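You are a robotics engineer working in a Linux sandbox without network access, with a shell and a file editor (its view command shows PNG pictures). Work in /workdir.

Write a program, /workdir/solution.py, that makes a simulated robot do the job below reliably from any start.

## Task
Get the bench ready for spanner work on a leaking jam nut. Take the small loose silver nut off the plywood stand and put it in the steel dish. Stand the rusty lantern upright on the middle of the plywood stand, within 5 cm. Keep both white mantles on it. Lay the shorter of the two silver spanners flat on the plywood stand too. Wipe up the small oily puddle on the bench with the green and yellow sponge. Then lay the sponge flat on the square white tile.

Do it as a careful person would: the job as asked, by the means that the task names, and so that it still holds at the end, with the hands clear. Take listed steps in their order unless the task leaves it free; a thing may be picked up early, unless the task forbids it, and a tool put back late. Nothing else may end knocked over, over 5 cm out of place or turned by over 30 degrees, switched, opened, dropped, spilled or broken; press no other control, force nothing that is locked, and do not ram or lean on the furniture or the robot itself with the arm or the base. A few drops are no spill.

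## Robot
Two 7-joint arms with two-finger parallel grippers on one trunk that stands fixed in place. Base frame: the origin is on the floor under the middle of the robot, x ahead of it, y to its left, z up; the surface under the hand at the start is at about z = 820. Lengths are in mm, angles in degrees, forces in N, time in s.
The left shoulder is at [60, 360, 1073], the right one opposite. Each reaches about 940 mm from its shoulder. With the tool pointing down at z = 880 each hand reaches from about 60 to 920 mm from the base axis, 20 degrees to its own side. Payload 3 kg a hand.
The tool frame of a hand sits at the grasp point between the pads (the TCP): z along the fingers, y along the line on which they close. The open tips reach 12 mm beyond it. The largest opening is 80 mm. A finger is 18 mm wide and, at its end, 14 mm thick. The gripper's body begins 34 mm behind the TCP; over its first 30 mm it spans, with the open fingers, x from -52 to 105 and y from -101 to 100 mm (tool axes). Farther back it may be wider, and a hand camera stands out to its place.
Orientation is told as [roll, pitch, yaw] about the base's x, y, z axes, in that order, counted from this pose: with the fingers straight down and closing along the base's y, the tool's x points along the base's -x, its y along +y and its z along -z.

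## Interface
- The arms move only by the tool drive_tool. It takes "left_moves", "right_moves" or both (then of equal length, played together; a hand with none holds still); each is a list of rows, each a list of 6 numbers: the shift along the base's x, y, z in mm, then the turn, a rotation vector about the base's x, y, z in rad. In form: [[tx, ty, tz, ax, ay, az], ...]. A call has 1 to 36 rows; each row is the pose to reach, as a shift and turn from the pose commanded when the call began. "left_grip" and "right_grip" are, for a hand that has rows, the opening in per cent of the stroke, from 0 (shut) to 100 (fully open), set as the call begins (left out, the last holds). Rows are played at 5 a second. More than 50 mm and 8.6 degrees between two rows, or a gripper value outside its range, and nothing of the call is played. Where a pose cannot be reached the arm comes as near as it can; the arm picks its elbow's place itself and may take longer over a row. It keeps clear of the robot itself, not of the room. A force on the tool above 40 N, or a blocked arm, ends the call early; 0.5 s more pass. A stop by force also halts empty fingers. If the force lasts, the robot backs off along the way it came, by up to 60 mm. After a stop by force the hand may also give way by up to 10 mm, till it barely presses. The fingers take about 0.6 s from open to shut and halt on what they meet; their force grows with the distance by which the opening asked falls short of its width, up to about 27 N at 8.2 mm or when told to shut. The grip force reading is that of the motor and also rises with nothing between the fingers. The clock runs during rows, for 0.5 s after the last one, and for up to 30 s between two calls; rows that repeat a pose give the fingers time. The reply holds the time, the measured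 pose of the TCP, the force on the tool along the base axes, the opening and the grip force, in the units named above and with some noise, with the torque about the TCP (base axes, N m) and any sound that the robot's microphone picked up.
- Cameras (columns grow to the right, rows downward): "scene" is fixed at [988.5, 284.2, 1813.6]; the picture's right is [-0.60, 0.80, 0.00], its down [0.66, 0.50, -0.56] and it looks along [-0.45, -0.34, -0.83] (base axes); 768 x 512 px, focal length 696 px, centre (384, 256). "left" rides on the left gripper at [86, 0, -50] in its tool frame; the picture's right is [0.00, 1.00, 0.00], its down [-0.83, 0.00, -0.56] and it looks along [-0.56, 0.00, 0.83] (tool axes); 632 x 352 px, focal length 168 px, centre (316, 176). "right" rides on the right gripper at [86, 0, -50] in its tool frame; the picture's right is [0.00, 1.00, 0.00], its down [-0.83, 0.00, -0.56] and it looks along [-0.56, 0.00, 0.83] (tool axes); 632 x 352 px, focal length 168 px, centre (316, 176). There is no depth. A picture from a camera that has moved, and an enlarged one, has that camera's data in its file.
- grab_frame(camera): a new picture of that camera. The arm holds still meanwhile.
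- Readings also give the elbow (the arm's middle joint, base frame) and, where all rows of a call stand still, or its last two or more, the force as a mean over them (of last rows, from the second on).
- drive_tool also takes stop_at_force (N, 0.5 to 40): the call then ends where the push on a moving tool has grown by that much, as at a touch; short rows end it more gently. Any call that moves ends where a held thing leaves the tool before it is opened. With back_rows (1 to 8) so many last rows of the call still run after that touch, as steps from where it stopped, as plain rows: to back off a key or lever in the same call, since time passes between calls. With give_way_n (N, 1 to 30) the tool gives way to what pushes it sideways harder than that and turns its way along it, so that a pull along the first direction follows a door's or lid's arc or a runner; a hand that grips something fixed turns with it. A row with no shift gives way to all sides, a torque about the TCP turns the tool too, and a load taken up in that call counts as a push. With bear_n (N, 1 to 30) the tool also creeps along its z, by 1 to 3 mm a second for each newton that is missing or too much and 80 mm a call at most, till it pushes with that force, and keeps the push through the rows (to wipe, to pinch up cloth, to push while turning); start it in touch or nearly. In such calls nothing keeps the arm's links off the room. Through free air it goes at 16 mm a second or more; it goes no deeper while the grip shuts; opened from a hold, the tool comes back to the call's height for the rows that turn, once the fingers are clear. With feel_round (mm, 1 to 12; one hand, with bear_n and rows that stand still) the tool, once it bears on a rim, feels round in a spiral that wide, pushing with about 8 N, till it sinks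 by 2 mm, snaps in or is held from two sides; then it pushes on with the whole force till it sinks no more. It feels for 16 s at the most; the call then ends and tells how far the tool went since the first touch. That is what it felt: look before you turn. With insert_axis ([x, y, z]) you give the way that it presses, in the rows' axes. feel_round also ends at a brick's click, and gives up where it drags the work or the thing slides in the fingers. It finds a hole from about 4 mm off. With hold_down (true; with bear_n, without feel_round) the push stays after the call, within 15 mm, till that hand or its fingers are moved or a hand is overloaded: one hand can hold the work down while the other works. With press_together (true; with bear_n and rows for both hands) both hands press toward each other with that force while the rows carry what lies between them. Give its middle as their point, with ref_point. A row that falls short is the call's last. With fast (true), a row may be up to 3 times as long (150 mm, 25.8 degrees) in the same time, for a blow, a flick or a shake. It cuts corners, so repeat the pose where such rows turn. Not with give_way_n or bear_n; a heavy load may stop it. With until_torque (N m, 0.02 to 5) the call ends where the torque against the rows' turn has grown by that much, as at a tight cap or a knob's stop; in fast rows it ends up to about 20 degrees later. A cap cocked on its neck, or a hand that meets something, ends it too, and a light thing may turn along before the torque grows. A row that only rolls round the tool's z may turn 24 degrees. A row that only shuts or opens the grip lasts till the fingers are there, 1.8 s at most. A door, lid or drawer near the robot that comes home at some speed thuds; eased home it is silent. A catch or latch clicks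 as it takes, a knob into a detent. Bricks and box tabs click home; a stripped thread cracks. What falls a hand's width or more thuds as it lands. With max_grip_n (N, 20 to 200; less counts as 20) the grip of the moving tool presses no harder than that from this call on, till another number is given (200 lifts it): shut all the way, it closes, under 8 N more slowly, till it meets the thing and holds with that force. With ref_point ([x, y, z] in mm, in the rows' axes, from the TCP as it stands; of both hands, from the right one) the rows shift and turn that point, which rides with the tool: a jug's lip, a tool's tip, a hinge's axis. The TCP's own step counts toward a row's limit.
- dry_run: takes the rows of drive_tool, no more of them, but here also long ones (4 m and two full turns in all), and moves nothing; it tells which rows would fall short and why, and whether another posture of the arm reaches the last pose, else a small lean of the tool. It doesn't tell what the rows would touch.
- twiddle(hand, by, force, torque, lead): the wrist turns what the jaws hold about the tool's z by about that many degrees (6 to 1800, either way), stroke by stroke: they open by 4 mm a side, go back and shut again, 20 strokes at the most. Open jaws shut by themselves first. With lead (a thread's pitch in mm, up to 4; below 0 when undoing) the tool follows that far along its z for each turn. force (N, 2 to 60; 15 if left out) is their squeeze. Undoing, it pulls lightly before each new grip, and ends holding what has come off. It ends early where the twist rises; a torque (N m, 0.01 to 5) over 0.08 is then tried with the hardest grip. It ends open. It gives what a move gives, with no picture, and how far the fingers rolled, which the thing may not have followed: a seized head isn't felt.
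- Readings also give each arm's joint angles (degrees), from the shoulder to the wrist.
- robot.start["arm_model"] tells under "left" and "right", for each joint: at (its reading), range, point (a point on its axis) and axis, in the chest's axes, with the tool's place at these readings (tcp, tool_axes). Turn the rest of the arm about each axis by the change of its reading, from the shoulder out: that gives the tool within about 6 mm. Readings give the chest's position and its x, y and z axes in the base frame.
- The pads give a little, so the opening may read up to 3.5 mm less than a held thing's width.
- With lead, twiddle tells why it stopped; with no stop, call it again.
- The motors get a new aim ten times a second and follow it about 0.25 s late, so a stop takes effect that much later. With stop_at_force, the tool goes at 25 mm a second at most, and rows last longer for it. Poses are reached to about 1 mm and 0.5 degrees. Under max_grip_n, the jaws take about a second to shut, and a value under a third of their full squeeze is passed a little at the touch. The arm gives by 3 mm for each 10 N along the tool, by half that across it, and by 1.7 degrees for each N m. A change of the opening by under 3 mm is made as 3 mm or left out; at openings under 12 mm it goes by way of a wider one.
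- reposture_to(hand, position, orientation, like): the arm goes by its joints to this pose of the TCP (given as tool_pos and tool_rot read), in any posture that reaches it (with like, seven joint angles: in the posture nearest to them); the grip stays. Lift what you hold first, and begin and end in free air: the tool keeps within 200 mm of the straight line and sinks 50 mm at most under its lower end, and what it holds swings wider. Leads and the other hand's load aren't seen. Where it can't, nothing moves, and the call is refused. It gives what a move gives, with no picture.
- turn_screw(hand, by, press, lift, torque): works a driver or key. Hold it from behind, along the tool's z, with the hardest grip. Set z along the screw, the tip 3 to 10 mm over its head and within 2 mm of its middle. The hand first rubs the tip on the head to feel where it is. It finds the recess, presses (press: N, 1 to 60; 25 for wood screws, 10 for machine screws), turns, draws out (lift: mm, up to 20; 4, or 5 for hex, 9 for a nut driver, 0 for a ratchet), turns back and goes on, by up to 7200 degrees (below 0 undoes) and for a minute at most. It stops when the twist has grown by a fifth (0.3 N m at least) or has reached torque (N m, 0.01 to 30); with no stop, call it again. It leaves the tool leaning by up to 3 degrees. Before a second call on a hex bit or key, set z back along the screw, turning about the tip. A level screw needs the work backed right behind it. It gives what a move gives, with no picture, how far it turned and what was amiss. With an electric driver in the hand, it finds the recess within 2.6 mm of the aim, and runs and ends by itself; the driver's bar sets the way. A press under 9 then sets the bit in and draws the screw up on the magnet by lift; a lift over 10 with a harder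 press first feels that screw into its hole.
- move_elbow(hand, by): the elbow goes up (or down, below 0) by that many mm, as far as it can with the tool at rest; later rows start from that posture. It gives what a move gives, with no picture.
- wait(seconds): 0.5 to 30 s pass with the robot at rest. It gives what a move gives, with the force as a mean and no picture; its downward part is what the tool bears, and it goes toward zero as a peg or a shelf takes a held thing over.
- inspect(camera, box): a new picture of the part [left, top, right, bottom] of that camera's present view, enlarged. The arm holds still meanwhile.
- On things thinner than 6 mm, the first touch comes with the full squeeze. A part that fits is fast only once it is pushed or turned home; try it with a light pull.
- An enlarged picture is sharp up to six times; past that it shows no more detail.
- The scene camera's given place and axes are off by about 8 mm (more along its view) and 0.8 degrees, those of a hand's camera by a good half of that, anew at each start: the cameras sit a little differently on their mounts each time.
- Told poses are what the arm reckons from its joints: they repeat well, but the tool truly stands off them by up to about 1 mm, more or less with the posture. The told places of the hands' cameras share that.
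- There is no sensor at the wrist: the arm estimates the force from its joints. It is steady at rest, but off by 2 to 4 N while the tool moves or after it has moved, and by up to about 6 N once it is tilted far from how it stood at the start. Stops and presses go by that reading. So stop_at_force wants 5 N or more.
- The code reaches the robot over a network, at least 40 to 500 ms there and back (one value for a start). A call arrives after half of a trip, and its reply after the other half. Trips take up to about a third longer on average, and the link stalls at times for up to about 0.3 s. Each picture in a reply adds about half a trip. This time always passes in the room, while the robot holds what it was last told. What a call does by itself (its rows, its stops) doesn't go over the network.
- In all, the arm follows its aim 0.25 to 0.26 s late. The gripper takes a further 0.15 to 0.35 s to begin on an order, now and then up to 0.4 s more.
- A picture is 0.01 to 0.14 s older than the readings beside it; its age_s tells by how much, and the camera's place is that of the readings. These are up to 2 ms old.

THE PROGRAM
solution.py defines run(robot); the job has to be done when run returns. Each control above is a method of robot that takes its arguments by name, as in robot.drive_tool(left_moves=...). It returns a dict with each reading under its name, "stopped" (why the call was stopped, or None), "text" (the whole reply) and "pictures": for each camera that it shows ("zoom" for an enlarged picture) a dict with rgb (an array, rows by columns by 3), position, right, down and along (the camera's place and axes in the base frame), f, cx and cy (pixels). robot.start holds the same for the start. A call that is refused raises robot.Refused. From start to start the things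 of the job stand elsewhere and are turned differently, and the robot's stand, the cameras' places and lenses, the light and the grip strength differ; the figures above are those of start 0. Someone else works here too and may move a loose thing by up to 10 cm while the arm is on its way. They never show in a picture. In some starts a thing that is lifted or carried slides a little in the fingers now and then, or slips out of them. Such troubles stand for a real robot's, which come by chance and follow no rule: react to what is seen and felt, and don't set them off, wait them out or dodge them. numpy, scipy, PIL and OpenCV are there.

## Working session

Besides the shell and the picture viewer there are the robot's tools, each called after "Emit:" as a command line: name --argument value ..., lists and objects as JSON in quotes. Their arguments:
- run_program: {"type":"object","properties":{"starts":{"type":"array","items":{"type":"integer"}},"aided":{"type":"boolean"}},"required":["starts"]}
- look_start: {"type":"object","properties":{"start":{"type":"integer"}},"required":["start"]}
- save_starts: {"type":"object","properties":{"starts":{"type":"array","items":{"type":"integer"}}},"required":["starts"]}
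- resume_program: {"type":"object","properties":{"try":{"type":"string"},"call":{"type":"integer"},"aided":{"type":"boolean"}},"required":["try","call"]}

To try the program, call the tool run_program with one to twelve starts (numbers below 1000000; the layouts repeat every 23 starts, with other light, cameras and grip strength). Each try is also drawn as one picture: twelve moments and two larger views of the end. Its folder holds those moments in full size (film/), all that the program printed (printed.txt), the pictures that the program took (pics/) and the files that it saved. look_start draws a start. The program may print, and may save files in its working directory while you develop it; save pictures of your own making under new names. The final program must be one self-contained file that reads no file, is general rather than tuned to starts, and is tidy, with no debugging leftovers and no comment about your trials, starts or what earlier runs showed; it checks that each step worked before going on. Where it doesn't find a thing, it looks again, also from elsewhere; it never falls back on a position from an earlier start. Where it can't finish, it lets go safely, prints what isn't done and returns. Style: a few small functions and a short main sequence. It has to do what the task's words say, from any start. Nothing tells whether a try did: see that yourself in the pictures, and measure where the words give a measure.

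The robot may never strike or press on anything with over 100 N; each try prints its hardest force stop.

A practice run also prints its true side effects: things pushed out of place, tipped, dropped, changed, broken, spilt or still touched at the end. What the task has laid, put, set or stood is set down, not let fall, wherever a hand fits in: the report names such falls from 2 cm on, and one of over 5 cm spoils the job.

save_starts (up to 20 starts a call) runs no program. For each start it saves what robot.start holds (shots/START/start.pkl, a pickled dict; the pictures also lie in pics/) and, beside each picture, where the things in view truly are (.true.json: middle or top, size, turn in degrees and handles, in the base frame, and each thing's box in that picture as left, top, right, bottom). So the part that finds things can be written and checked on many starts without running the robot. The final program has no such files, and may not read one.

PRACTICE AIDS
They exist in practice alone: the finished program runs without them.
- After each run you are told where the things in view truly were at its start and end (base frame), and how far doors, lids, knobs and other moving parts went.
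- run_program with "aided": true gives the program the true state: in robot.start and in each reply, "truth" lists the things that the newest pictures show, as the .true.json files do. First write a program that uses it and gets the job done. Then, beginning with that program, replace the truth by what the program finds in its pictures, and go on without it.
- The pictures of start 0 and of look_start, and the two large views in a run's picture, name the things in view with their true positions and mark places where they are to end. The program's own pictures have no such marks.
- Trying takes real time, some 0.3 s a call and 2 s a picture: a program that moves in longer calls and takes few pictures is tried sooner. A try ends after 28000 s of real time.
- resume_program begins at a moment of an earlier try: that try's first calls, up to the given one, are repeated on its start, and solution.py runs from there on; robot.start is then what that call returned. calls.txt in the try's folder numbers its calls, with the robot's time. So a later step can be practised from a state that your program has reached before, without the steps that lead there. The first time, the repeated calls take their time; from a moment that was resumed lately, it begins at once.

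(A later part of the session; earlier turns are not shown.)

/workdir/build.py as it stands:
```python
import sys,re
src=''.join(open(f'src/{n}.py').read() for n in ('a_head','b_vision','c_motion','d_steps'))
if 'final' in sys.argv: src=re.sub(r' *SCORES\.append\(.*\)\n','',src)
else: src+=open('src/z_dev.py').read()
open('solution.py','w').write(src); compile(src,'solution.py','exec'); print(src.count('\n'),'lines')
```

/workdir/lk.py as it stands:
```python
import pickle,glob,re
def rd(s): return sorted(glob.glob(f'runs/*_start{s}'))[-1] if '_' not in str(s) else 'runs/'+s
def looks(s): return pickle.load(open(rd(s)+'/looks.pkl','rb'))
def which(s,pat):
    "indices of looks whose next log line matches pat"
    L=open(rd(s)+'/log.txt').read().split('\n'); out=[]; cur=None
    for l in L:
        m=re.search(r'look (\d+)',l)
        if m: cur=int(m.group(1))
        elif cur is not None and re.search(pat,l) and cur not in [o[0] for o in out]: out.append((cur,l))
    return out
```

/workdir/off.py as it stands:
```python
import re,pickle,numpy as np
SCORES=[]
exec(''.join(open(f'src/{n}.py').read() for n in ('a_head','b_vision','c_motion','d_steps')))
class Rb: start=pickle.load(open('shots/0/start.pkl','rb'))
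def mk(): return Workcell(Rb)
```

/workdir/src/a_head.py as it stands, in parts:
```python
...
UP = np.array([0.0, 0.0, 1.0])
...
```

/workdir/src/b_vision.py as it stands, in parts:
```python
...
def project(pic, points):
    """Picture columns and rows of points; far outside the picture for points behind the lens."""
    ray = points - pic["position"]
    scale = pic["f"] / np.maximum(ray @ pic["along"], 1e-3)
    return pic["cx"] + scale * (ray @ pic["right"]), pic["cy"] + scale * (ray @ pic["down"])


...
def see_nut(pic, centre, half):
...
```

```bash
cd /workdir && cat src/b_vision.py
```

```text
# ---------------------------------------------------------------- seeing

def project(pic, points):
    """Picture columns and rows of points; far outside the picture for points behind the lens."""
    ray = points - pic["position"]
    scale = pic["f"] / np.maximum(ray @ pic["along"], 1e-3)
    return pic["cx"] + scale * (ray @ pic["right"]), pic["cy"] + scale * (ray @ pic["down"])


def calibrate(pic, tcp, axes):
    """A hand camera's offset from its told place (tool axes) and its colour for neutral grey.

    Both come from the open fingers, where the black pads meet the grey metal.
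    """
    colours = np.log(cv2.GaussianBlur(pic["rgb"].astype(np.float32), (0, 0), 0.8) + 4)
    run = np.linspace(0.08, 0.92, 10)
    seam = np.array([[9, 48.7, 10 - 15 * t] for t in run] + [[9 - 18 * t, 48.7, -5] for t in run])

    def sample(channel, outward, offsets):
        points = np.array([(seam + [0, outward, 0]) * [1, side, 1] for side in (-1, 1)])
        u, v = project(pic, tcp + (points - offsets[:, None, None]) @ axes.T)
        return map_coordinates(colours[..., channel], [v - 0.5, u - 0.5], order=1)

    offset = np.zeros(3)
    for span, step in ((19.5, 1.5), (1.5, 0.25)):
        trials = offset + np.array(list(product(np.arange(-span, span + 0.01, step), repeat=3)))
        contrast = (sample(1, 1, trials) - sample(1, -1, trials)).sum(1)
        offset = trials[np.sqrt(contrast.clip(0)).mean(1).argmax()]
    grey = np.array([np.median(sample(channel, 2.8, offset[None])) for channel in range(3)])
    return offset, grey - grey[1]


class TopView:
    """A picture redrawn as the level plane at height z would look from straight above."""

    def __init__(self, pic, centre, half, z):
        self.mm = float(np.clip(half / 180, 0.4, 2.0))
        steps = np.arange(-half, half, self.mm)
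        self.points = np.stack(
            np.meshgrid(centre[0] + steps, centre[1] + steps, [z], indexing="ij"), -1)[:, :, 0]
        u, v = project(pic, self.points)
        rows, columns = pic["rgb"].shape[:2]
        self.seen = (u > 1) & (u < columns - 1) & (v > 1) & (v < rows - 1)
        self.seen &= ~self.behind_hand(pic)
        self.radius = np.hypot(*np.meshgrid(steps, steps))
        rgb = cv2.remap(cv2.GaussianBlur(pic["rgb"].astype(np.float32), (0, 0), 0.6),
                        np.float32(u.clip(0, columns) - 0.5), np.float32(v.clip(0, rows) - 0.5),
                        cv2.INTER_LINEAR, borderMode=cv2.BORDER_REPLICATE)
        colour = np.float32(np.log(rgb + 4) - pic["grey"])
        self.light = colour[..., 1].copy()
        self.red, self.blue = colour[..., 0] - self.light, colour[..., 2] - self.light
        # Where red is overexposed, it is taken to go on as from blue to green.
        self.red = np.where(rgb[..., 0] > 245, np.maximum(self.red, -0.8 * self.blue), self.red)

    def behind_hand(self, pic):
        x, y, z = np.moveaxis((self.points - pic["position"]) @ pic["axes"], -1, 0)
        between_fingers = (-x * (pic["opening"] / 2 - 3) > 100 * np.abs(y)) & (z > -0.45 * x)
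        return (z < -0.95 * x) & ~between_fingers

    def morph(self, mask, operation, size):
        width = 2 * int(size / self.mm / 2) + 1
        disc = cv2.getStructuringElement(cv2.MORPH_ELLIPSE, (width, width))
        return cv2.morphologyEx(np.uint8(mask & self.seen), operation, disc) > 0

    def lighter(self, size):
        """By how much each point is lighter than the ground within about size of it."""
        shrink = max(1, int(size / self.mm / 15))
        coarse = np.uint8(self.light[::shrink, ::shrink].clip(0, 6) * 42)
        ground = cv2.medianBlur(coarse, 2 * int(size / self.mm / shrink) + 1) / np.float32(42)
        return self.light - cv2.resize(ground, self.light.shape[::-1])

    def patches(self, mask):
        """The connected patches of a mask as rectangles, the largest first."""
        count, labels, stats, _ = cv2.connectedComponentsWithStats(np.uint8(mask & self.seen))
        for label in 1 + np.argsort(-stats[1:count, cv2.CC_STAT_AREA]):
            yield enclose(self.points[labels == label])


def enclose(points):
    centre, size, yaw = cv2.minAreaRect(np.float32(points[:, :2]))
    return Thing(np.array([*centre, points[0, 2]]), yaw if size[0] >= size[1] else yaw + 90,
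                 (max(size), min(size)))


def correlate(image, kernel):
    return cv2.filter2D(np.float32(image), -1, np.float32(kernel), borderType=cv2.BORDER_CONSTANT)


def best_place(points, score):
    """The top of a score map and the middle of the points that come near it."""
    near = points[score >= score.max() - 0.01]
    peak = points[np.unravel_index(score.argmax(), score.shape)]
    return float(score.max()), near[np.linalg.norm(near - peak, axis=-1) < 12].mean(0)


def fit_box(view, mask, size, foot, least):
    """The rectangle of that size which the mask fills and stops around, if it scores enough."""
    reach = int((np.hypot(*size) / 2 + 14) / view.mm)

    def trial(part, yaw):
        mm = view.mm * part[0].step
        steps = np.arange(-(reach // part[0].step), reach // part[0].step + 1) * mm
        grid = np.stack(np.meshgrid(steps, steps, [0], indexing="ij"), -1)[:, :, 0]
        gap = outside(Thing(np.zeros(3), yaw, size), grid)
        body, rim = (0.5 - gap / mm).clip(0, 1), (gap > 2) & (gap < 12)
        ends = rim & (np.abs(grid @ heading(yaw + 90)) < size[1] / 2)
        kernel = body / body.sum() - 0.8 * rim / rim.sum() - 0.5 * ends / ends.sum()
        filled = np.where(view.seen, mask, 0.4)[part]
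        return (*best_place(view.points[part], correlate(filled, kernel)), yaw)

    coarse = (slice(0, None, max(1, int(min(size[1] / 4, 6) / view.mm))),) * 2
    _, place, yaw = max((trial(coarse, yaw) for yaw in range(0, 180, 6)), key=lambda t: t[0])
    cell = ((place - view.points[0, 0])[:2] / view.mm).astype(int)
    fine = tuple(slice(max(0, i - reach - 10), i + reach + 10, 1) for i in cell)
    score, place, yaw = max((trial(fine, yaw + turn) for turn in range(-4, 5)), key=lambda t: t[0])
    SCORES.append(score)
    return Thing(np.array([*place[:2], foot]), yaw, size) if score > least else None


def fit_circles(pic, centre, half, foot, circles, least):
    """The upright round thing whose edges follow these (radius, height) circles, if any does."""
    score = 0
    for radius, height in circles:
        view = TopView(pic, centre, half, foot + height)
        blur = max(view.mm, 0.5) / view.mm
        layers = cv2.GaussianBlur(np.dstack([view.light, 1.5 * (view.red - view.blue)]),
                                  (0, 0), 0.7 * blur)
        slope = np.gradient(layers, axis=0) + 1j * np.gradient(layers, axis=1)
        edge = view.seen * (slope ** 2).sum(-1) / ((np.abs(slope) ** 2).sum(-1) + 0.03 ** 2)
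        steps = np.arange(-int(radius / view.mm) - 5, int(radius / view.mm) + 6)
        spoke = steps[:, None] + 1j * steps
        ring = np.exp(-0.5 * ((np.abs(spoke) - radius / view.mm) / blur) ** 2)
        ring = ring / ring.sum() * np.exp(2j * np.angle(spoke)) / len(circles)
        score = score + correlate(edge.real, ring.real) + correlate(edge.imag, ring.imag)
    score, place = best_place(view.points, score)
    SCORES.append(score)
    return Thing(np.array([*place[:2], foot])) if score > least else None


def wood(view):
    return (view.red > 0.15) & (view.blue < -0.14) & (view.blue > -0.42) & view.seen


def silver(view, foot):
    """Bare metal: grey within the plywood's outline, or light and grey on the dark bench."""
    grey = view.red - view.blue < 0.28
    if foot == BENCH:
        return grey & (view.lighter(30) > 0.3)
    outlines, _ = cv2.findContours(np.uint8(view.morph(wood(view), cv2.MORPH_OPEN, 8)),
                                   cv2.RETR_EXTERNAL, cv2.CHAIN_APPROX_SIMPLE)
    board = np.zeros(grey.shape, np.uint8)
    if outlines:
        cv2.fillConvexPoly(board, cv2.convexHull(max(outlines, key=cv2.contourArea)), 1)
    return grey & view.morph(board > 0, cv2.MORPH_ERODE, 5)


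def green(view):
    return (view.red < -0.2) & (view.red < view.blue + 0.1)


def white(view, by):
    return (np.abs(view.red) < 0.1) & (view.blue > -0.13) & (view.lighter(150) > by)


def see_stand(pic, centre, half):
    view = TopView(pic, centre, half, STAND)
    mask = wood(view)
    if mask.any():
        mask &= view.light > np.median(view.light[mask]) - 0.3
    return fit_box(view, view.morph(mask, cv2.MORPH_CLOSE, 20), STAND_SIZE, STAND, 0.9)


def small_patches(view, mask, foot):
    """Nut-sized patches wholly in view, each with the share of plain ground round it."""
    plain = (np.abs(view.lighter(30)) < 0.25) & (wood(view) == (foot == STAND))
    for patch in view.patches(mask):
        if patch.size[0] < 40 and patch.size[1] > 9 and patch.pos[0] > ROBOT_FRONT:
            radius = np.linalg.norm(view.points - patch.pos, axis=-1)
            if view.seen[radius < 22].sum() * view.mm ** 2 > 3.05 * 22 ** 2:
                yield patch, plain[(radius > 16) & (radius < 30)].mean()


def see_nut(pic, centre, half):
    views = {foot: TopView(pic, centre, half, foot + 5) for foot in (STAND, BENCH)}
    for foot, view in views.items():
        metal = view.morph(silver(view, foot), cv2.MORPH_CLOSE, 8)
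        for patch, plain in small_patches(view, metal, foot):
            # On the bench, the busier its surroundings, the more like a nut it has to look.
            least = 0.33 if foot == STAND else np.interp(plain, (0.3, 0.55, 0.72), (0.58, 0.43, 0.33))
            nut = fit_circles(pic, patch.pos, 25, foot, NUT_EDGES, least)
            if nut and plain > 0.3:
                return nut
    for foot, view in views.items():
        # On its side it shows no circles, only light and dark grey facets.
        shade = view.lighter(30)
        facets = view.morph(np.abs(shade) > 0.25, cv2.MORPH_CLOSE, 4)
        for patch, plain in small_patches(view, facets, foot):
            core = np.linalg.norm(view.points - patch.pos, axis=-1) < 11
            if (plain > 0.7 and 16 < patch.size[0] < 28
                    and np.ptp(np.percentile(shade[core], (8, 92))) > 0.65
                    and np.median((view.red - view.blue)[core]) < 0.25):
                return Thing(np.array([*patch.pos[:2], foot]))
    return None


def see_dish(pic, centre, half):
    return fit_circles(pic, centre, half, BENCH, DISH_EDGES, 0.52)


def see_lantern(pic, centre, half):
    for foot in (BENCH, STAND):
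        lantern = fit_circles(pic, centre, half, foot, RING_EDGES, 0.48)
        if lantern:
            return lantern
    return None


def rod_shows(pic, point):
    """Whether the lantern's dark rod stands out against the room at that point."""
    u, v = project(pic, point + np.linspace(-9, 9, 37)[:, None] * pic["right"])
    light = map_coordinates(pic["rgb"].mean(-1), [v, u], order=1, mode="nearest")
    SCORES.append(light.min() / light.max())
    return light.min() < 0.3 * light.max()


def count_mantles(pic, lantern):
    view = TopView(pic, lantern.pos, 60, lantern.pos[2] + RING_TOP - 40)
    inside = view.radius < 42
    mask = inside & (view.red - view.blue < 0.08)
    mask &= view.light > np.percentile(view.light[inside], 90) - 0.7
    mask = view.morph(view.morph(mask, cv2.MORPH_CLOSE, 2), cv2.MORPH_OPEN, 9)
    return sum(patch.size[0] > 20 for patch in view.patches(mask))


def see_spanner(pic, centre, half):
    for foot in (BENCH, STAND):
        view = TopView(pic, centre, half, foot + 3)
        # Counting green in makes a steel tube on a green handle too long to pass.
        mask = view.morph(silver(view, foot) | green(view), cv2.MORPH_CLOSE, 6)
        spanner = fit_box(view, mask, (130, 8), foot, 0.68)
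        if spanner:
            return spanner
    return None


def see_sponge(pic, centre, half):
    for foot in (BENCH, STAND):
        view = TopView(pic, centre, half, foot + 32)
        for face in (green(view) & (view.blue < -0.24), (view.red > 0) & (view.blue < -0.6)):
            sponge = fit_box(view, face, (90, 60), foot, 0.7)
            if sponge:
                return sponge
    return None


def see_tile(pic, centre, half):
    view = TopView(pic, centre, half, TILE_TOP)
    fits = (fit_box(view, white(view, by), (90, 90), TILE_TOP, 0.76) for by in (0.8, 0.6, 0.45))
    return next(filter(None, fits), None)


def see_puddle(pic, centre, half):
    view = TopView(pic, centre, half, BENCH)
    red, blue = (cv2.GaussianBlur(c, (0, 0), 1.5 / view.mm) for c in (view.red, view.blue))
    oil = (blue < -0.17) & (blue > -0.5) & (red > -0.04) & (red < 0.11)
    oil &= np.abs(view.lighter(80) + 0.15) < 0.3
    return next(view.patches(view.morph(oil, cv2.MORPH_OPEN, 14)), None)
```

```bash
cd /workdir && cat src/c_motion.py
```

```text
# How each thing is seen: its finder, the height of what the finder looks for, and the half width
# of a close look. How it is held: the opening to reach for it, the one to hold it, the openings
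# that the fingers read when they really hold it, and the height to which it is lifted.
Kind = namedtuple("Kind", "see height half reach hold widths lift", defaults=(None, 0, None, CARRY))
KINDS = {
    "stand": Kind(see_stand, 0, 260),
    "dish": Kind(see_dish, 30, 110),
    "tile": Kind(see_tile, 0, 100),
    "puddle": Kind(see_puddle, 0, 100),
    "nut": Kind(see_nut, 5, 60, reach=40, widths=(7, 23), lift=STAND + 28),
    "spanner": Kind(see_spanner, 3, 100, reach=32, widths=(4.5, 14)),
    "lantern": Kind(see_lantern, RING_TOP, 100, reach=60, widths=(2.5, 9)),
    "sponge": Kind(see_sponge, 32, 90, reach=80, hold=40, widths=(24, 64)),
}


# ---------------------------------------------------------------- moving

DOWN = np.diag([-1.0, 1.0, -1.0])
HOVER = 140.0                     # how far the hand stands back from a thing to look at it

# Points on the outside of the right hand and wrist, and on what it may carry (tool axes).
HAND = np.array([*product((-31, 31), (-101, -50, 0, 50, 101), (-34, -70, -100)),
                 *product((-52,), (-35, 0, 35), (-34, -70)),
                 *product((70, 105), (-30, 0, 30), (-36,)), *product((120,), (-30, 30), (-70,)),
                 *product((-45, 45), (-45, 45), (-150, -210, -270)), (-65, -65, -190),
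                 *product((0,), (-40, 0, 40), (-10,))], float)
LOAD = np.array([*product((-85, 85), (0,), (15,)), *product((-45, 0, 45), (-50, 0, 50), (25,))])


def pose_at(point, yaw, lean=0.0):
    """A pose: the grasp point, the way the hand faces, and how far the fingers lean that way."""
    return np.array([*point, yaw, lean], float)


def tool_axes(poses):
    return Rotation.from_euler("ZY", poses[..., 3:] * [1, -1], degrees=True).as_matrix() @ DOWN


def backed(pose, distance):
    return pose - np.r_[distance * tool_axes(pose)[:, 2], 0, 0]


def raised(pose, height):
    return pose + np.r_[height * UP, 0, 0]


def at_height(pose, z):
    return raised(pose, z - pose[2])


class Arm:
    """One arm with its gripper and its camera."""

    def __init__(self, robot, side):
        self.robot, self.side = robot, side
        self.mirror = np.array([1, 1 if side == "right" else -1, 1])
        self.shoulder = np.array([60.0, -360.0, 1073.0]) * self.mirror
        self.pose, self.held, self.taken_at, self.swung = np.zeros(5), None, None, False
        self.views, self.blocked = list(VIEWS[side]), []
        self.read(robot.start)
        pic = robot.start["pictures"][side]
        self.offset, self.grey = calibrate(pic, self.pose[:3], self.axes)
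        self.lens = {key: pic[key] for key in ("f", "cx", "cy")}
        self.corner = pic["rgb"].shape[1::-1]
        self.mount = {key: pic[key] @ self.axes for key in ("right", "down", "along")}
        self.mount["position"] = (pic["position"] - self.pose[:3]) @ self.axes + self.offset

    def read(self, reply):
        self.opening = reply[f"{self.side}_opening"]
        self.squeeze = reply[f"{self.side}_grip_force"]
        self.joints = np.array(reply[f"{self.side}_joint angles"])
        self.elbow = np.array(reply[f"{self.side}_elbow"])
        turn = Rotation.from_euler("xyz", reply[f"{self.side}_tool_rot"], degrees=True)
        self.axes = turn.as_matrix() @ DOWN
        yaw = nearest_turn(bearing(self.axes[:, 1]) - 90, self.pose[3], 360)
        lean = np.degrees(np.arcsin(self.axes[:, 2] @ heading(yaw)))
        self.pose = pose_at(reply[f"{self.side}_tool_pos"], yaw, lean)

    def facing(self, point):
        return bearing(point[:3] - self.shoulder)

    def reaches(self, pose, hover=HOVER):
        """Whether the arm spans a pose and its hover; the wrist is 207 behind and 88 aside."""
        along, ray = tool_axes(pose)[:, 2], pose[:3] - self.shoulder
        ahead = np.abs(ray @ along - 207 - np.array([0, hover])).max()
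        span = np.hypot(ahead, np.linalg.norm(np.cross(ray, along)) - 88)
        return span < 706 and -125 < pose[3] - self.facing(pose) < 190

    def look(self, centre, half):
        """An enlarged picture of the level square around a point."""
        camera = {key: self.axes @ vector for key, vector in self.mount.items()}
        camera["position"] += self.pose[:3]
        square = centre + half * np.array(list(product((-1, 1), (-1, 1), (0,))))
        pixels = np.array(project({**camera, **self.lens}, square))
        low = np.clip(pixels.min(1), 0, np.subtract(self.corner, 60))
        high = np.clip(pixels.max(1), low + 30, self.corner)
        pic = self.robot.inspect(camera=self.side, box=[int(p) for p in (*low, *high)])
        pic = pic["pictures"]["zoom"]
        return dict(pic, position=pic["position"] + self.axes @ self.offset, grey=self.grey,
                    axes=self.axes, opening=self.opening)

    def drive(self, rows, **options):
        reply = self.robot.drive_tool(**{f"{self.side}_moves": rows}, **options)
        self.read(reply)
        return reply["stopped"]

    def play(self, poses, **options):
        """Drive through poses; returns why the arm stopped early, if it did."""
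        for first in range(0, len(poses), 36):
            part = poses[first:first + 36]
            turns = Rotation.from_matrix(tool_axes(part) @ self.axes.T).as_rotvec()
            stopped = self.drive(np.hstack([part[:, :3] - self.pose[:3], turns]).tolist(), **options)
            if stopped:
                return stopped
        return None

    def move(self, goal, step=45.0, **options):
        """Go straight to a pose, gently at both ends, in rows of at most step mm."""
        for _ in range(4):
            way = goal - self.pose
            count = max(np.linalg.norm(way[:3]) / step, np.linalg.norm(way[3:]) / 7) * np.pi / 2
            shares = (1 - np.cos(np.linspace(0, np.pi, int(count) + 2)[1:])) / 2
            stopped = self.play(self.pose + shares[:, None] * way, **options)
            # A soft thing may be reported lost while the fingers still have it.
            if not (stopped and "left the tool" in stopped and self.holds()):
                break
        if stopped or np.linalg.norm((goal - self.pose)[:3]) > 12:
            raise Setback(stopped or f"the {self.side} hand fell short of its aim")

    def feel(self, goal):
        """Creep to a pose, slowest at the end; returns whether a touch ended the move."""
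        length = np.linalg.norm((goal - self.pose)[:3]) + 1e-6
        to_go = np.r_[np.arange(0, 12, 1.2), np.arange(12, length, 3.0)]
        shares = to_go[to_go < length][::-1] / length
        return bool(self.play(goal + shares[:, None] * (self.pose - goal), stop_at_force=6))

    def lower(self, pose, slack):
        """Come down through pose till something bears, which must be less than slack above it."""
        way = (pose - self.pose)[:3]
        beyond, stops = pose + np.r_[5 * way / np.linalg.norm(way), 0, 0], [np.inf] * 2
        while self.feel(beyond) and self.pose[2] > pose[2] + 3:
            # The force is only an estimate: an early touch counts once it comes three times.
            stops.append(self.pose[2])
            if stops[-3] - stops[-1] < 3:
                break
        if self.pose[2] > pose[2] + slack:
            self.blocked.append(pose)
            raise Setback("something is in the way under the hand")

    def was_blocked(self, pose):
        return any(apart(pose, other) < 15 and abs(nearest_turn(pose[3] - other[3], 0)) < 30
                   for other in self.blocked)

    def ease_off(self):
        """Rise till the fingertips no longer press on what they touched."""
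        touch = self.pose[2]
        for _ in range(4):
            if self.pose[2] < touch + 0.6:
                self.move(raised(self.pose, 1.5))

    def set_opening(self, width):
        if abs(width - self.opening) > 1:
            self.drive([[0.0] * 6], **{f"{self.side}_grip": float(width) * 100 / 80})

    def holds(self):
        """Whether the fingers are still kept apart by the thing they took."""
        least, most = KINDS[self.held].widths if self.held else (0, 0)
        return least < self.opening < most and self.squeeze > 2.5

    def grasp(self, name):
        self.held, self.taken_at = name, self.pose
        self.set_opening(KINDS[name].hold)
        if not self.holds():
            raise Setback(f"the fingers missed the {name}")

    def release(self, retreat):
        self.set_opening(KINDS[self.held].reach)
        self.held = None
        self.move(backed(self.pose, retreat), step=25)

    def swing_elbow(self, inward):
        """Swing the left elbow some 50 degrees inward, or back, with the hand at rest."""
        if inward != self.swung:
            change = np.array([45, 20, -70, 0, 57, 13, -25]) * (1 if inward else -1)
            angles = Rotation.from_matrix(self.axes @ DOWN).as_euler("xyz", degrees=True)
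            self.read(self.robot.reposture_to(
                hand=self.side, position=self.pose[:3].tolist(), orientation=angles.tolist(),
                like=(self.joints + change).tolist()))
            self.swung = inward


REST = {"left": pose_at([330, 420, 1300], -10, 12), "right": pose_at([400, -330, 1300], 0)}

# Where to look from, and the middle and half width of what is searched from there.
VIEWS = {
    "left": [(REST["left"], (540, 200), 360),
             (pose_at([430, 160, 1360], -10, 10), (620, 150), 400)],
    "right": [(pose_at([400, -150, 1330], 0), (450, -130), 450),
              (pose_at([520, -110, 1290], 0, 15), (760, -100), 440),
              (pose_at([420, -330, 1230], 25, 5), (560, -200), 460),
              (pose_at([380, 20, 1300], -15, 5), (560, -50), 460)],
}


class Workcell:
    """Both arms, and where the things were last seen."""

    def __init__(self, robot):
        self.left, self.right = Arm(robot, "left"), Arm(robot, "right")
        self.known = {}
        self.spill, self.wiped, self.mantles_on = None, False, True

    def clearance(self, arm, poses, points=HAND, ignore=None):
        """The least gap between the hand in these poses and the bench or what stands on it."""
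        points = poses[:, None, :3] + (points * arm.mirror) @ tool_axes(poses).transpose(0, 2, 1)
        height = points[..., 2]
        gaps = [height - BENCH]
        for name, radius, top in (("lantern", 88, 260), ("lantern", 25, ROD_TOP), ("dish", 75, 42)):
            if name in self.known and name != ignore:
                foot = self.known[name].pos
                aside = np.linalg.norm((points - foot)[..., :2], axis=-1) - radius
                gaps.append(np.maximum(aside, height - foot[2] - top))
        if "stand" in self.known:
            stand = self.known["stand"]
            behind = stand._replace(pos=stand.pos + (stand.size[1] + 55) * heading(depthwise(stand)))
            gaps.append(np.maximum(outside(stand, points), height - STAND))
            gaps.append(np.maximum(outside(behind, points), height - BACK_CLUTTER))
        return np.min(gaps)

    def choose(self, arm, poses, ignore=None, hover=HOVER, ample=15):
        """The first pose in reach that leaves the hand ample room, else the one with the most.

        A pose that seems a little too tight is still worth feeling for.
        """
        def room(pose):
            gap = self.clearance(arm, np.linspace(pose, backed(pose, 60), 3), HAND, ignore)
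            return round(min(gap, -4 if arm.was_blocked(pose) else ample))

        best = max((pose for pose in poses if arm.reaches(pose, hover)), key=room, default=None)
        if best is None or room(best) < -4:
            raise OutOfReach("no pose in reach leaves the hand room")
        return best

    def route(self, arm, goal):
        """The shortest clear way to a pose: straight, or by one point in between."""
        def room(*stops):
            poses = np.vstack([np.linspace(a, b, 16) for a, b in zip(stops, stops[1:])])
            return self.clearance(arm, poses, outline)

        outline = HAND if arm.held == "nut" else np.vstack([HAND, LOAD])
        needed = min(30, room(arm.pose, arm.pose) - 2, room(goal, goal) - 2)
        vias = [pose_at(point, *(arm.pose + share * (goal - arm.pose))[3:]) for point, share in
                product(product(range(360, 780, 80), range(-340, 420, 80), CARRY + np.arange(0, 430, 70)),
                        (0.5, 0, 1))]
        vias.sort(key=lambda via: sum(np.linalg.norm((via - end)[:3]) for end in (arm.pose, goal)))
        for way in [[goal]] + [[via, goal] for via in vias]:
            if (way[0] is goal or arm.reaches(way[0], 0)) and room(arm.pose, *way) >= needed:
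                return way
        raise Setback(f"the {arm.side} hand has no clear way")

    def travel(self, arm, goal):
        """Take a hand to a pose in free air, with the other one out of its way."""
        other = self.left if arm is self.right else self.right
        for mover, aim in ((other, REST[other.side]), (arm, goal)):
            if np.abs(aim - mover.pose).max() > 3:
                for pose in self.route(mover, aim):
                    mover.move(pose)

    def see(self, arm, name, centre, half):
        thing = KINDS[name].see(arm.look(centre + KINDS[name].height * UP, half), centre, half)
        if thing:
            self.known[name] = thing
        return thing

    def find(self, arm, name):
        """Search for a thing from one viewpoint after the other, the present one first."""
        for pose, centre, half in sorted(arm.views, key=lambda view: apart(view[0], arm.pose) > 10):
            self.travel(arm, pose)
            regions = [(np.array([*centre, BENCH]), half)]
            if name == "nut":
                # Too small to make out in a wide picture: the stand first, then piece by piece.
                pieces = product((-0.25 * half, 0.25 * half), (-0.6 * half, 0, 0.6 * half), (0,))
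                regions = [(self.known["stand"].pos, 210)] + [
                    (regions[0][0] + piece, 0.4 * half) for piece in pieces]
            for region in regions:
                if self.see(arm, name, *region):
                    return self.known[name]
        raise Setback(f"the {name} is nowhere to be seen")

    def approach(self, arm, name, plan, hover=HOVER):
        """Hover by a thing until a close look finds it where expected; returns the pose to go to.

        plan(arm, thing) lists the poses that would do, the better ones first.
        """
        settled = False
        for _ in range(5):
            thing = self.known.get(name) or self.find(arm, name)
            pose = self.choose(arm, plan(arm, thing), name, hover)
            self.travel(arm, backed(pose, hover))
            if settled:
                return pose
            seen = (self.see(arm, name, thing.pos, KINDS[name].half)
                    or self.see(arm, name, thing.pos, KINDS[name].half + 120))
            settled = bool(seen) and apart(seen.pos, thing.pos) < 15
            if not seen:
                arm.views.append(arm.views.pop(0))
                self.find(arm, name)
        raise Setback(f"the {name} can't be made out from close by")

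    def take(self, arm, name, pose):
        """Pick up a thing from the hover above it, going in and out along the fingers."""
        aside = abs((self.known[name].pos - pose[:3]) @ heading(pose[3] + 90))
        arm.set_opening(min(80, KINDS[name].reach + 2 * aside))
        arm.move(backed(pose, 40), step=25)
        if name == "sponge":
            if arm.feel(pose) and arm.feel(pose):
                raise Setback("the fingers do not get down beside the sponge")
        else:
            arm.lower(pose, slack=5)
            arm.ease_off()
        arm.grasp(name)
        arm.move(backed(arm.pose, (arm.pose[2] - KINDS[name].lift) / arm.axes[2, 2]), step=15)
        if not arm.holds():
            raise Setback(f"the {name} slipped out")

    def put(self, arm, pose, height=CARRY):
        """Bring the hand over a pose at that height, set the held thing down and draw back."""
        if arm.held == "lantern":
            # It hangs far below the hand, and lower still if it has slid.
            for stop in (arm.pose, pose):
                arm.move(at_height(stop, LANTERN_WAY), step=25)
            arm.lower(pose, slack=55)
        else:
            self.travel(arm, at_height(pose, height))
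            arm.lower(pose, slack=15)
        arm.release(retreat=HOVER)

    def let_go(self):
        """After a setback: set down what is held where it came from, and get the hands clear."""
        for arm in (self.left, self.right):
            if arm.holds():
                with suppress(Setback):
                    arm.move(at_height(arm.pose, max(arm.pose[2], CARRY)), step=15)
                    self.put(arm, arm.taken_at)
            if arm.held:
                arm.release(retreat=110)
            elif arm.pose[2] < 980 or self.clearance(arm, arm.pose[None]) < 20:
                arm.move(backed(arm.pose, 100), step=25)
            arm.swing_elbow(inward=False)
```

```bash
cd /workdir && cat src/d_steps.py; cat src/z_dev.py; cat src/z_drop.py; cat t18.py
```

```text
# ---------------------------------------------------------------- the job

def depthwise(stand):
    """The way across the stand's short side, away from the robot."""
    return nearest_turn(stand.yaw + 90, 0)


def on_stand(stand, further, leftward):
    return stand.pos + further * heading(depthwise(stand)) + leftward * heading(depthwise(stand) + 90)


def along(arm, thing, height, asides, lean=0, back=0, period=180):
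    """Poses that face along a thing, the most central and comfortable first."""
    facing = arm.facing(thing.pos)
    yaws = nearest_turn(thing.yaw, facing, period) + period * np.arange(-3, 4)
    yaws = sorted(yaws, key=lambda yaw: abs(yaw - facing))
    return [pose_at(thing.pos + height * UP - back * heading(yaw) + aside * heading(yaw + 90),
                    yaw, lean) for aside in asides for yaw in yaws]


def nut_grasps(cell):
    """Upright if possible; on the bench also leaning back, which fits close beside the stand."""
    def plan(arm, nut):
        turns = np.array([0, -20, 20, -40, 40, -70, 70])
        ways = list(product((0, 10, 20), arm.facing(nut.pos) + turns))
        if nut.pos[2] == BENCH:
            square = depthwise(cell.known["stand"]) + np.arange(-120, 220, 15)
            ways += product((0, 10, 20, -24, -36), square)
        return [pose_at(nut.pos + 13 * UP, yaw, lean) for lean, yaw in ways]
    return plan


def over_dish(arm, dish):
    return [pose_at([*dish.pos[:2], DISH_FLOOR + 14], arm.facing(dish.pos) + turn)
            for turn in (0, 40, -40)]


def bring_nut_nearer(cell):
    """The left hand moves the nut into the right one's reach, its forearm beside the lantern."""
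    arm = cell.left
    pose = cell.approach(arm, "nut", nut_grasps(cell))
    arm.swing_elbow(inward=True)
    cell.take(arm, "nut", pose)
    spot = on_stand(cell.known["stand"], -50, -40)
    cell.put(arm, pose_at([*spot[:2], arm.taken_at[2]], arm.facing(spot), pose[4]))
    cell.known["nut"] = Thing(spot)
    arm.swing_elbow(inward=False)


def put_nut_in_dish(cell):
    arm = cell.right
    goal = cell.choose(arm, over_dish(arm, cell.known["dish"]), "dish")
    cell.find(arm, "nut")
    try:
        grasp = cell.approach(arm, "nut", nut_grasps(cell))
    except OutOfReach:
        if cell.known["nut"].pos[2] == BENCH:
            raise
        bring_nut_nearer(cell)
        grasp = cell.approach(arm, "nut", nut_grasps(cell))
    cell.take(arm, "nut", grasp)
    # The hand comes down beside the dish, so that the nut is never high above it.
    beside = goal + np.r_[135 * heading(bearing(arm.pose - goal)), 0, 0]
    cell.travel(arm, at_height(beside, KINDS["nut"].lift))
    arm.move(raised(beside, 40), step=15)
    cell.put(arm, goal, goal[2] + 40)


def nut_is_in_dish(cell):
    """The dish's floor is smooth, so any fine dark detail on it is the nut."""
    floor = cell.approach(cell.right, "dish", over_dish)[:3]
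    view = TopView(cell.right.look(floor, 70), floor, 70, DISH_FLOOR + 5)
    return ((view.lighter(6) < -0.25) & (view.radius < 55)).sum() * view.mm ** 2 > 30


def lantern_spot(cell):
    """Just off the stand's very middle, which leaves the other hand room for the spanner."""
    return on_stand(cell.known["stand"], 13, 21)


def rod_grasps(cell):
    """Slanting at the lantern's centre rod, above the mantles, as low as the gripper allows."""
    def plan(arm, lantern):
        lean = 45 if lantern.pos[0] > 400 else 35
        point = lantern.pos + (ROD_TOP - 31 / np.cos(np.radians(lean))) * UP
        return [backed(pose_at(point, arm.facing(cell.known["stand"].pos), lean), 3)]
    return plan


def stand_lantern(cell):
    arm = cell.left
    if cell.known["lantern"].pos[2] == BENCH:
        cell.find(cell.right, "stand")
    pose = cell.approach(arm, "lantern", rod_grasps(cell))
    foot, spot = cell.known["lantern"].pos, lantern_spot(cell)
    arm.set_opening(KINDS["lantern"].reach)
    arm.move(backed(pose, 55), step=20)
    ring = fit_circles(arm.look(foot + RING_TOP * UP, 100), foot, 100, foot[2], RING_EDGES, 0.35)
    if not ring or apart(ring.pos, foot) > 8:
        raise Setback("the lantern is no longer where it was seen")
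    arm.move(pose, step=15)
    arm.grasp("lantern")
    arm.move(at_height(pose, LANTERN_WAY), step=14)
    if not rod_shows(arm.look(arm.pose[:3], 50), arm.pose[:3] + 28 * UP):
        raise Setback("the lantern has slid in the fingers")
    cell.put(arm, pose + np.r_[spot - foot, 0, 0])
    cell.known["lantern"] = Thing(spot)


def lantern_is_on_stand(cell):
    arm = cell.left
    pose = cell.approach(arm, "lantern", rod_grasps(cell))
    lantern = cell.known["lantern"]
    if lantern.pos[2] != STAND or apart(lantern.pos, lantern_spot(cell)) > 10:
        return False
    for turn in (0, 30, -30):
        # One mantle can hide the other.
        cell.travel(arm, backed(pose + [0, 0, 0, turn, 0], HOVER))
        cell.mantles_on = count_mantles(arm.look(lantern.pos + 200 * UP, 70), lantern) > 1
        if cell.mantles_on:
            break
    return True


def spanner_grasps(arm, spanner):
    return along(arm, spanner, 13, (0, 10, -10, 20, -20, 30, -30), back=GRIP_BACK)


def spanner_rests(cell, middle, yaw, margin):
    """Whether a spanner lying so is that far inside the stand's edge and off the lantern."""
    length = middle + np.linspace(-66, 66, 7)[:, None] * heading(yaw)
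    return (outside(cell.known["stand"], length).max() < -margin
            and min(apart(point, cell.known["lantern"].pos) for point in length) > 75 + margin)


def lay_spanner(cell):
    arm, stand = cell.right, cell.known["stand"]
    cell.find(arm, "spanner")
    cell.take(arm, "spanner", cell.approach(arm, "spanner", spanner_grasps))
    spots = [on_stand(stand, *offset) for offset in product(range(-70, 0, 4), range(-130, -90, 4))]
    poses = [pose_at(spot + 14 * UP - GRIP_BACK * heading(yaw), yaw)
             for spot in spots for yaw in depthwise(stand) + np.arange(10, 50, 4)
             if spanner_rests(cell, spot, yaw, 21)]
    cell.put(arm, cell.choose(arm, poses, ample=24))
    cell.known["spanner"] = Thing(arm.pose[:3] * [1, 1, 0] + STAND * UP
                                  + GRIP_BACK * heading(arm.pose[3]), arm.pose[3])


def spanner_is_on_stand(cell):
    arm, spanner = cell.right, cell.known.get("spanner")
    spanner = spanner and cell.see(arm, "spanner", spanner.pos, 110) or cell.find(arm, "spanner")
    return spanner.pos[2] == STAND and spanner_rests(cell, spanner.pos, spanner.yaw, 4)


def sponge_grasps(lean):
    return lambda arm, sponge: along(arm, sponge, 22, (0, 6, -6), lean)


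def over_tile(lean):
    """Square with the tile if there is room for that, else at any angle."""
    return lambda arm, tile: (along(arm, tile, 22, (0, 10, -10), lean, period=90)
                              + along(arm, tile, 22, (0, 10, -10), lean, period=22.5))


def take_sponge(cell):
    """Pick up the sponge, with the fingers leaning as much as reaching the tile will need."""
    arm = cell.right
    if arm.holds():
        return
    tile = cell.known.get("tile") or cell.find(arm, "tile")
    lean = next((lean for lean in (0, 8) if arm.reaches(over_tile(lean)(arm, tile)[0], 220)), 16)
    cell.find(arm, "sponge")
    cell.take(arm, "sponge", cell.approach(arm, "sponge", sponge_grasps(lean)))


def over_puddle(cell, puddle, lean=0):
    return pose_at(puddle.pos + 21 * UP, depthwise(cell.known["stand"]), lean)


def wipe_puddle(cell):
    arm = cell.right
    if not cell.spill:
        cell.find(arm, "puddle")
        cell.approach(arm, "puddle", lambda arm, puddle: [over_puddle(cell, puddle)], 230)
        cell.spill = cell.known["puddle"]
    take_sponge(cell)
    middle = over_puddle(cell, cell.spill, arm.taken_at[4])
    sweep = (cell.spill.size[0] / 2 + 32) * heading(middle[3] + 90)
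    ends = [middle + np.r_[lane * heading(middle[3]) + side * sweep, 0, 0]
            for lane in (-10, 0, 10) for side in (-1, 1)]
    if cell.clearance(arm, np.array(ends)) < 5:
        raise Setback("there is no room to wipe")
    cell.travel(arm, raised(ends[0], 45))
    arm.lower(ends[0], slack=15)
    for end in ends[1:] + ends[:1]:
        # Pressing on is safe only while the sponge still keeps the fingertips off the bench.
        press = {"bear_n": 6} if arm.pose[2] > BENCH + 18 else {}
        arm.move(at_height(end, arm.pose[2]), step=16, **press)
    arm.move(raised(arm.pose, 70), step=20)
    cell.wiped = True


def puddle_is_gone(cell):
    if not cell.wiped:
        return False
    cell.travel(cell.right, backed(over_puddle(cell, cell.spill), 230))
    rest = cell.see(cell.right, "puddle", cell.spill.pos, 80)
    return rest is None or outside(cell.spill, rest.pos) > 15


def lay_sponge(cell):
    arm = cell.right
    take_sponge(cell)
    cell.put(arm, cell.approach(arm, "tile", over_tile(arm.taken_at[4]), 220))


def sponge_is_on_tile(cell):
    """The sponge lies flat in the middle of the tile, whose white shows on both sides of it."""
    arm, tile = cell.right, cell.known["tile"]
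    pic = arm.look(tile.pos, 110)
    sponge = see_sponge(pic, tile.pos, 110)
    view = TopView(pic, tile.pos, 110, TILE_TOP)
    gap, shows = outside(tile, view.points), white(view, 0.45)
    return (bool(sponge) and apart(sponge.pos, tile.pos) < 20
            and shows[gap < 0].mean() > 0.04 and shows[(gap > 5) & (gap < 25)].mean() < 0.08)


STEPS = [("put the nut in the dish", put_nut_in_dish, nut_is_in_dish),
         ("stand the lantern on the plywood stand", stand_lantern, lantern_is_on_stand),
         ("lay the short spanner on the plywood stand", lay_spanner, spanner_is_on_stand),
         ("wipe up the puddle", wipe_puddle, puddle_is_gone),
         ("lay the sponge on the tile", lay_sponge, sponge_is_on_tile)]


def survey(cell):
    """Get both hands up and find what they have to keep clear of."""
    for arm in (cell.left, cell.right):
        arm.move(raised(arm.pose, 40))
    cell.find(cell.left, "lantern")
    cell.find(cell.right, "dish")
    cell.find(cell.right, "stand")


def accomplish(cell, step, check):
    """Try a step until its check passes; returns whether it did."""
    for _ in range(8):
        for action in (step, check):
            try:
                if action(cell):
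                    return True
            except (Setback, cell.left.robot.Refused) as trouble:
                print("Setback:", trouble)
                with suppress(Setback, cell.left.robot.Refused):
                    cell.let_go()
    return False


def run(robot):
    cell = Workcell(robot)
    to_do = list(STEPS)
    if accomplish(cell, survey, lambda cell: "stand" in cell.known):
        while to_do and accomplish(cell, *to_do[0][1:]):
            to_do.pop(0)
    with suppress(Setback, robot.Refused):
        cell.let_go()
        cell.travel(cell.right, REST["right"])
    undone = [step[0] for step in to_do] + ["keep both mantles on the lantern"] * (not cell.mantles_on)
    print("Not done: " + "; ".join(undone) if undone else "The job is done.")


# ---------------------------------------------------------------- dev logging
import time as _t, traceback as _tb, pickle as _pk
SCORES = []
_LOG = open("log.txt", "w"); _CLK = [0.0]; _PICS = []
def _log(*a): print("%6.1f" % _CLK[0], *a, file=_LOG, flush=True)
def _f(p): return "[" + " ".join("%.1f" % x for x in p) + "]"
_read = Arm.read
def _read2(self, reply):
    _read(self, reply); _CLK[0] = reply.get("clock", _CLK[0]); self.reply = reply
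Arm.read = _read2
_drive = Arm.drive
def _drive2(self, rows, **o):
    s = _drive(self, rows, **o); r = self.reply
    _log(self.side[0], "n%d" % len(rows), o or "", _f(self.pose), "op %.1f gf %.1f" % (self.opening, r[self.side + "_grip_force"]), "F", _f(r[self.side + "_force"]), "el", _f(self.elbow), (s or "")[:150], {k: v for k, v in r.items() if "sound" in k or "hear" in k or "micro" in k} or "")
    return s
Arm.drive = _drive2
_look = Arm.look
def _look2(self, c, h):
    p = _look(self, c, h); _PICS.append((p, c, h)); _log("  look", len(_PICS) - 1, self.side, _f(c), h); return p
Arm.look = _look2
def _wrap(name):
    fn = globals()[name]
    def w(*a):
        n = len(SCORES); t = _t.time(); r = fn(*a)
        _log("  ", name, (_f(r.pos) + " yaw %.1f %s" % (r.yaw, _f(r.size or []))) if isinstance(r, Thing) else r, np.round(SCORES[n:n + 8], 2), "%.1fs" % (_t.time() - t)); return r
    globals()[name] = w; return w
for _k in KINDS: KINDS[_k] = KINDS[_k]._replace(see=_wrap("see_" + _k))
_wrap("count_mantles"); _wrap("rod_shows")
STEPS[:] = [(a, _wrap(b.__name__), _wrap(c.__name__)) for a, b, c in STEPS]
_choose = Workcell.choose
def _choose2(self, arm, poses, ignore=None, *k, **kk):
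    p = _choose(self, arm, poses, ignore, *k, **kk); _log("  choose", len(poses), _f(p), "room %.0f" % self.clearance(arm, np.linspace(p, backed(p, 60), 3), HAND, ignore)); return p
Workcell.choose = _choose2
_init = Setback.__init__
def _init2(self, *a): _init(self, *a); _log("SETBACK", *a)
Setback.__init__ = _init2
_run = run
def run(robot):
    try: _run(robot)
    finally: _pk.dump(_PICS, open("looks.pkl", "wb"))


# ---- practice only: let a carried thing fall on the way
import random as _r
_r.seed(int(_t.time() * 1000))
_move = Arm.move
_wi = Workcell.__init__
_C = []
def _wi2(self, robot): _wi(self, robot); _C.append(self)
Workcell.__init__ = _wi2
DROP_GAP = None
def _move2(self, goal, step=45.0, **o):
    way = np.linalg.norm((goal - self.pose)[:2])
    if DROPS.get(self.held, 0) > 0 and way > 100 and self.side == "right" and not o:
        n = max(4, int(way / step * np.pi / 2) + 1)
        shares = (1 - np.cos(np.linspace(0, np.pi, n + 1)[1:])) / 2
        poses = self.pose + shares[:, None] * (goal - self.pose)
        k = int(np.searchsorted(shares, _r.uniform(*DROP_AT)))
        if DROP_GAP:
            gaps = outside(_C[0].known["stand"], poses[:, :3]); want = _r.uniform(*DROP_GAP)
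            if gaps.max() < want: return _move(self, goal, step, **o)
            k = int(np.abs(gaps - want).argmin())
        DROPS[self.held] -= 1
        self.play(poses[:k + 1])
        self.play(poses[[k, k]], right_grip=min(100, (self.opening + 25) / 0.8))
        _log("DROPPED at", _f(self.pose))
        raise Setback("dropped on purpose")
    return _move(self, goal, step, **o)
Arm.move = _move2
from off import *
from lk import looks, which
import glob,os,sys
from multiprocessing import Pool
def job(d):
    s=d[5:]; out=[]; n=0
    if not os.path.exists(d+'/looks.pkl') or not os.path.getsize(d+'/looks.pkl'): return 0,[]
    L=looks(s)
    for i,l in which(s,'see_nut'):
        p,c,h=L[i]
        if 'axes' not in p: continue
        r=see_nut(p,c-5*UP,h); n+=1
        m=re.search(r'see_nut \[([-\d.]+) ([-\d.]+) ([-\d.]+)\]',l); old=np.array(list(map(float,m.groups()))) if m else None
        if (old is None)!=(r is None) or (r is not None and np.linalg.norm(old-r.pos)>2): out.append((s,i,h,old,None if r is None else r.pos.round()))
    return n,out
if __name__=='__main__':
    R=Pool(4).map(job,[d for d in sorted(glob.glob('runs/0*')) if '009'<=d[5:8]<='020'])
    print(sum(n for n,_ in R))
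    for n,o in R:
        for x in o: print(*x)
```

```bash
cd /workdir && sed -i "s/'009'<=d\[5:8\]<='020'/'009'<=d[5:8]<='099'/" t18.py && python build.py && time timeout 560 python t18.py
```

```text
1000 lines
1014
018_start210 10 180.0 [ 221.1 -168.9  820. ] None
018_start210 14 176.0 [ 496.3 -194.2  820. ] None
019_start2 9 180.0 [ 220.3 -160.1  820. ] None
019_start3 14 180.0 [ 225.8 -163.6  820. ] None
019_start4 13 180.0 [ 228.6 -164.5  820. ] None
019_start5 8 210 [572.  -67.9 820. ] None
019_start5 14 180.0 [ 230.1 -161.6  820. ] None
019_start8 10 180.0 [ 224.1 -168.9  820. ] None
020_start12 14 180.0 [ 227.2 -167.   820. ] None
020_start13 13 210 None [ 618. -154.  820.]
020_start13 15 180.0 [ 231.3 -161.2  820. ] None
020_start13 18 210 None [ 618. -153.  820.]
020_start13 20 176.0 None [ 618. -153.  820.]
020_start13 25 210 None [ 618. -152.  820.]
020_start13 30 184.0 None [ 618. -152.  820.]
020_start13 32 210 None [ 619. -154.  820.]
020_start13 35 184.0 [555.8 310.1 820. ] None
020_start13 38 210 None [ 617. -153.  820.]
020_start13 40 176.0 None [ 618. -153.  820.]
020_start13 45 210 None [ 618. -152.  820.]
020_start13 50 184.0 None [ 618. -152.  820.]
020_start13 52 210 None [ 618. -154.  820.]
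020_start13 55 184.0 [556.  310.4 820. ] None
020_start13 58 210 None [ 617. -152.  820.]
020_start13 60 176.0 None [ 618. -153.  820.]
020_start13 65 210 None [ 618. -152.  820.]
020_start13 70 184.0 None [ 615. -152.  820.]
020_start13 72 210 None [ 618. -153.  820.]
020_start13 75 184.0 [556.5 310.2 820. ] None
020_start13 78 210 None [ 618. -153.  820.]
020_start13 80 176.0 None [ 618. -153.  820.]
020_start13 85 210 None [ 617. -153.  820.]
020_start13 90 184.0 None [ 617. -151.  820.]
020_start13 92 210 None [ 618. -153.  820.]
020_start13 95 184.0 [439.2 282.7 820. ] None
020_start13 98 210 None [ 617. -153.  820.]
020_start13 100 176.0 None [ 618. -153.  820.]
020_start13 105 210 None [ 617. -151.  820.]
020_start13 110 184.0 None [ 618. -151.  820.]
020_start13 112 210 None [ 619. -154.  820.]
020_start13 115 184.0 [556.5 310.8 820. ] None
020_start13 118 210 None [ 617. -153.  820.]
020_start13 120 176.0 None [ 618. -153.  820.]
020_start13 125 210 None [ 618. -153.  820.]
020_start13 130 184.0 None [ 618. -152.  820.]
020_start13 132 210 None [ 618. -153.  820.]
020_start13 135 184.0 [555.3 309.7 820. ] None
020_start15 8 210 None [ 613. -157.  820.]
020_start15 10 180.0 [ 228.7 -165.2  820. ] None
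020_start17 13 180.0 [ 224.4 -160.6  820. ] None
030_start500 21 210 [ 615.9 -197.5  820. ] None
030_start500 123 210 None [ 616. -197.  820.]
030_start509 157 184.0 None [659. 370. 820.]
031_start321 49 60 None [ 615. -197.  820.]
031_start321 50 180 None [ 615. -196.  820.]
031_start321 59 60 None [ 615. -196.  820.]
031_start321 60 180 None [ 615. -196.  820.]
real	2m9.080s
user	2m55.011s
sys	0m36.971s
```

```bash
cd /workdir && cat lk.py | head -40; cat off.py | head -20; python - <<'E'
from off import *
from lk import looks
from PIL import Image
L=looks('030_start509'); p,c,h=L[157]
print(c,h)
u,v=project(p,np.array([659,370,825.]))
im=p['rgb'].copy(); cv2.circle(im,(int(u),int(v)),25,(255,0,0),1)
Image.fromarray(im).save('v.png')
SCORES.clear(); print(see_nut(p,c-5*UP,h),SCORES)
E
```

```text
import pickle,glob,re
def rd(s): return sorted(glob.glob(f'runs/*_start{s}'))[-1] if '_' not in str(s) else 'runs/'+s
def looks(s): return pickle.load(open(rd(s)+'/looks.pkl','rb'))
def which(s,pat):
    "indices of looks whose next log line matches pat"
    L=open(rd(s)+'/log.txt').read().split('\n'); out=[]; cur=None
    for l in L:
        m=re.search(r'look (\d+)',l)
        if m: cur=int(m.group(1))
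        elif cur is not None and re.search(pat,l) and cur not in [o[0] for o in out]: out.append((cur,l))
    return out
import re,pickle,numpy as np
SCORES=[]
exec(''.join(open(f'src/{n}.py').read() for n in ('a_head','b_vision','c_motion','d_steps')))
class Rb: start=pickle.load(open('shots/0/start.pkl','rb'))
def mk(): return Workcell(Rb)
[675. 226. 825.] 184.0
Thing(pos=array([659.36368408, 370.11813965, 820.        ]), yaw=0.0, size=None) [0.4065271019935608]
```

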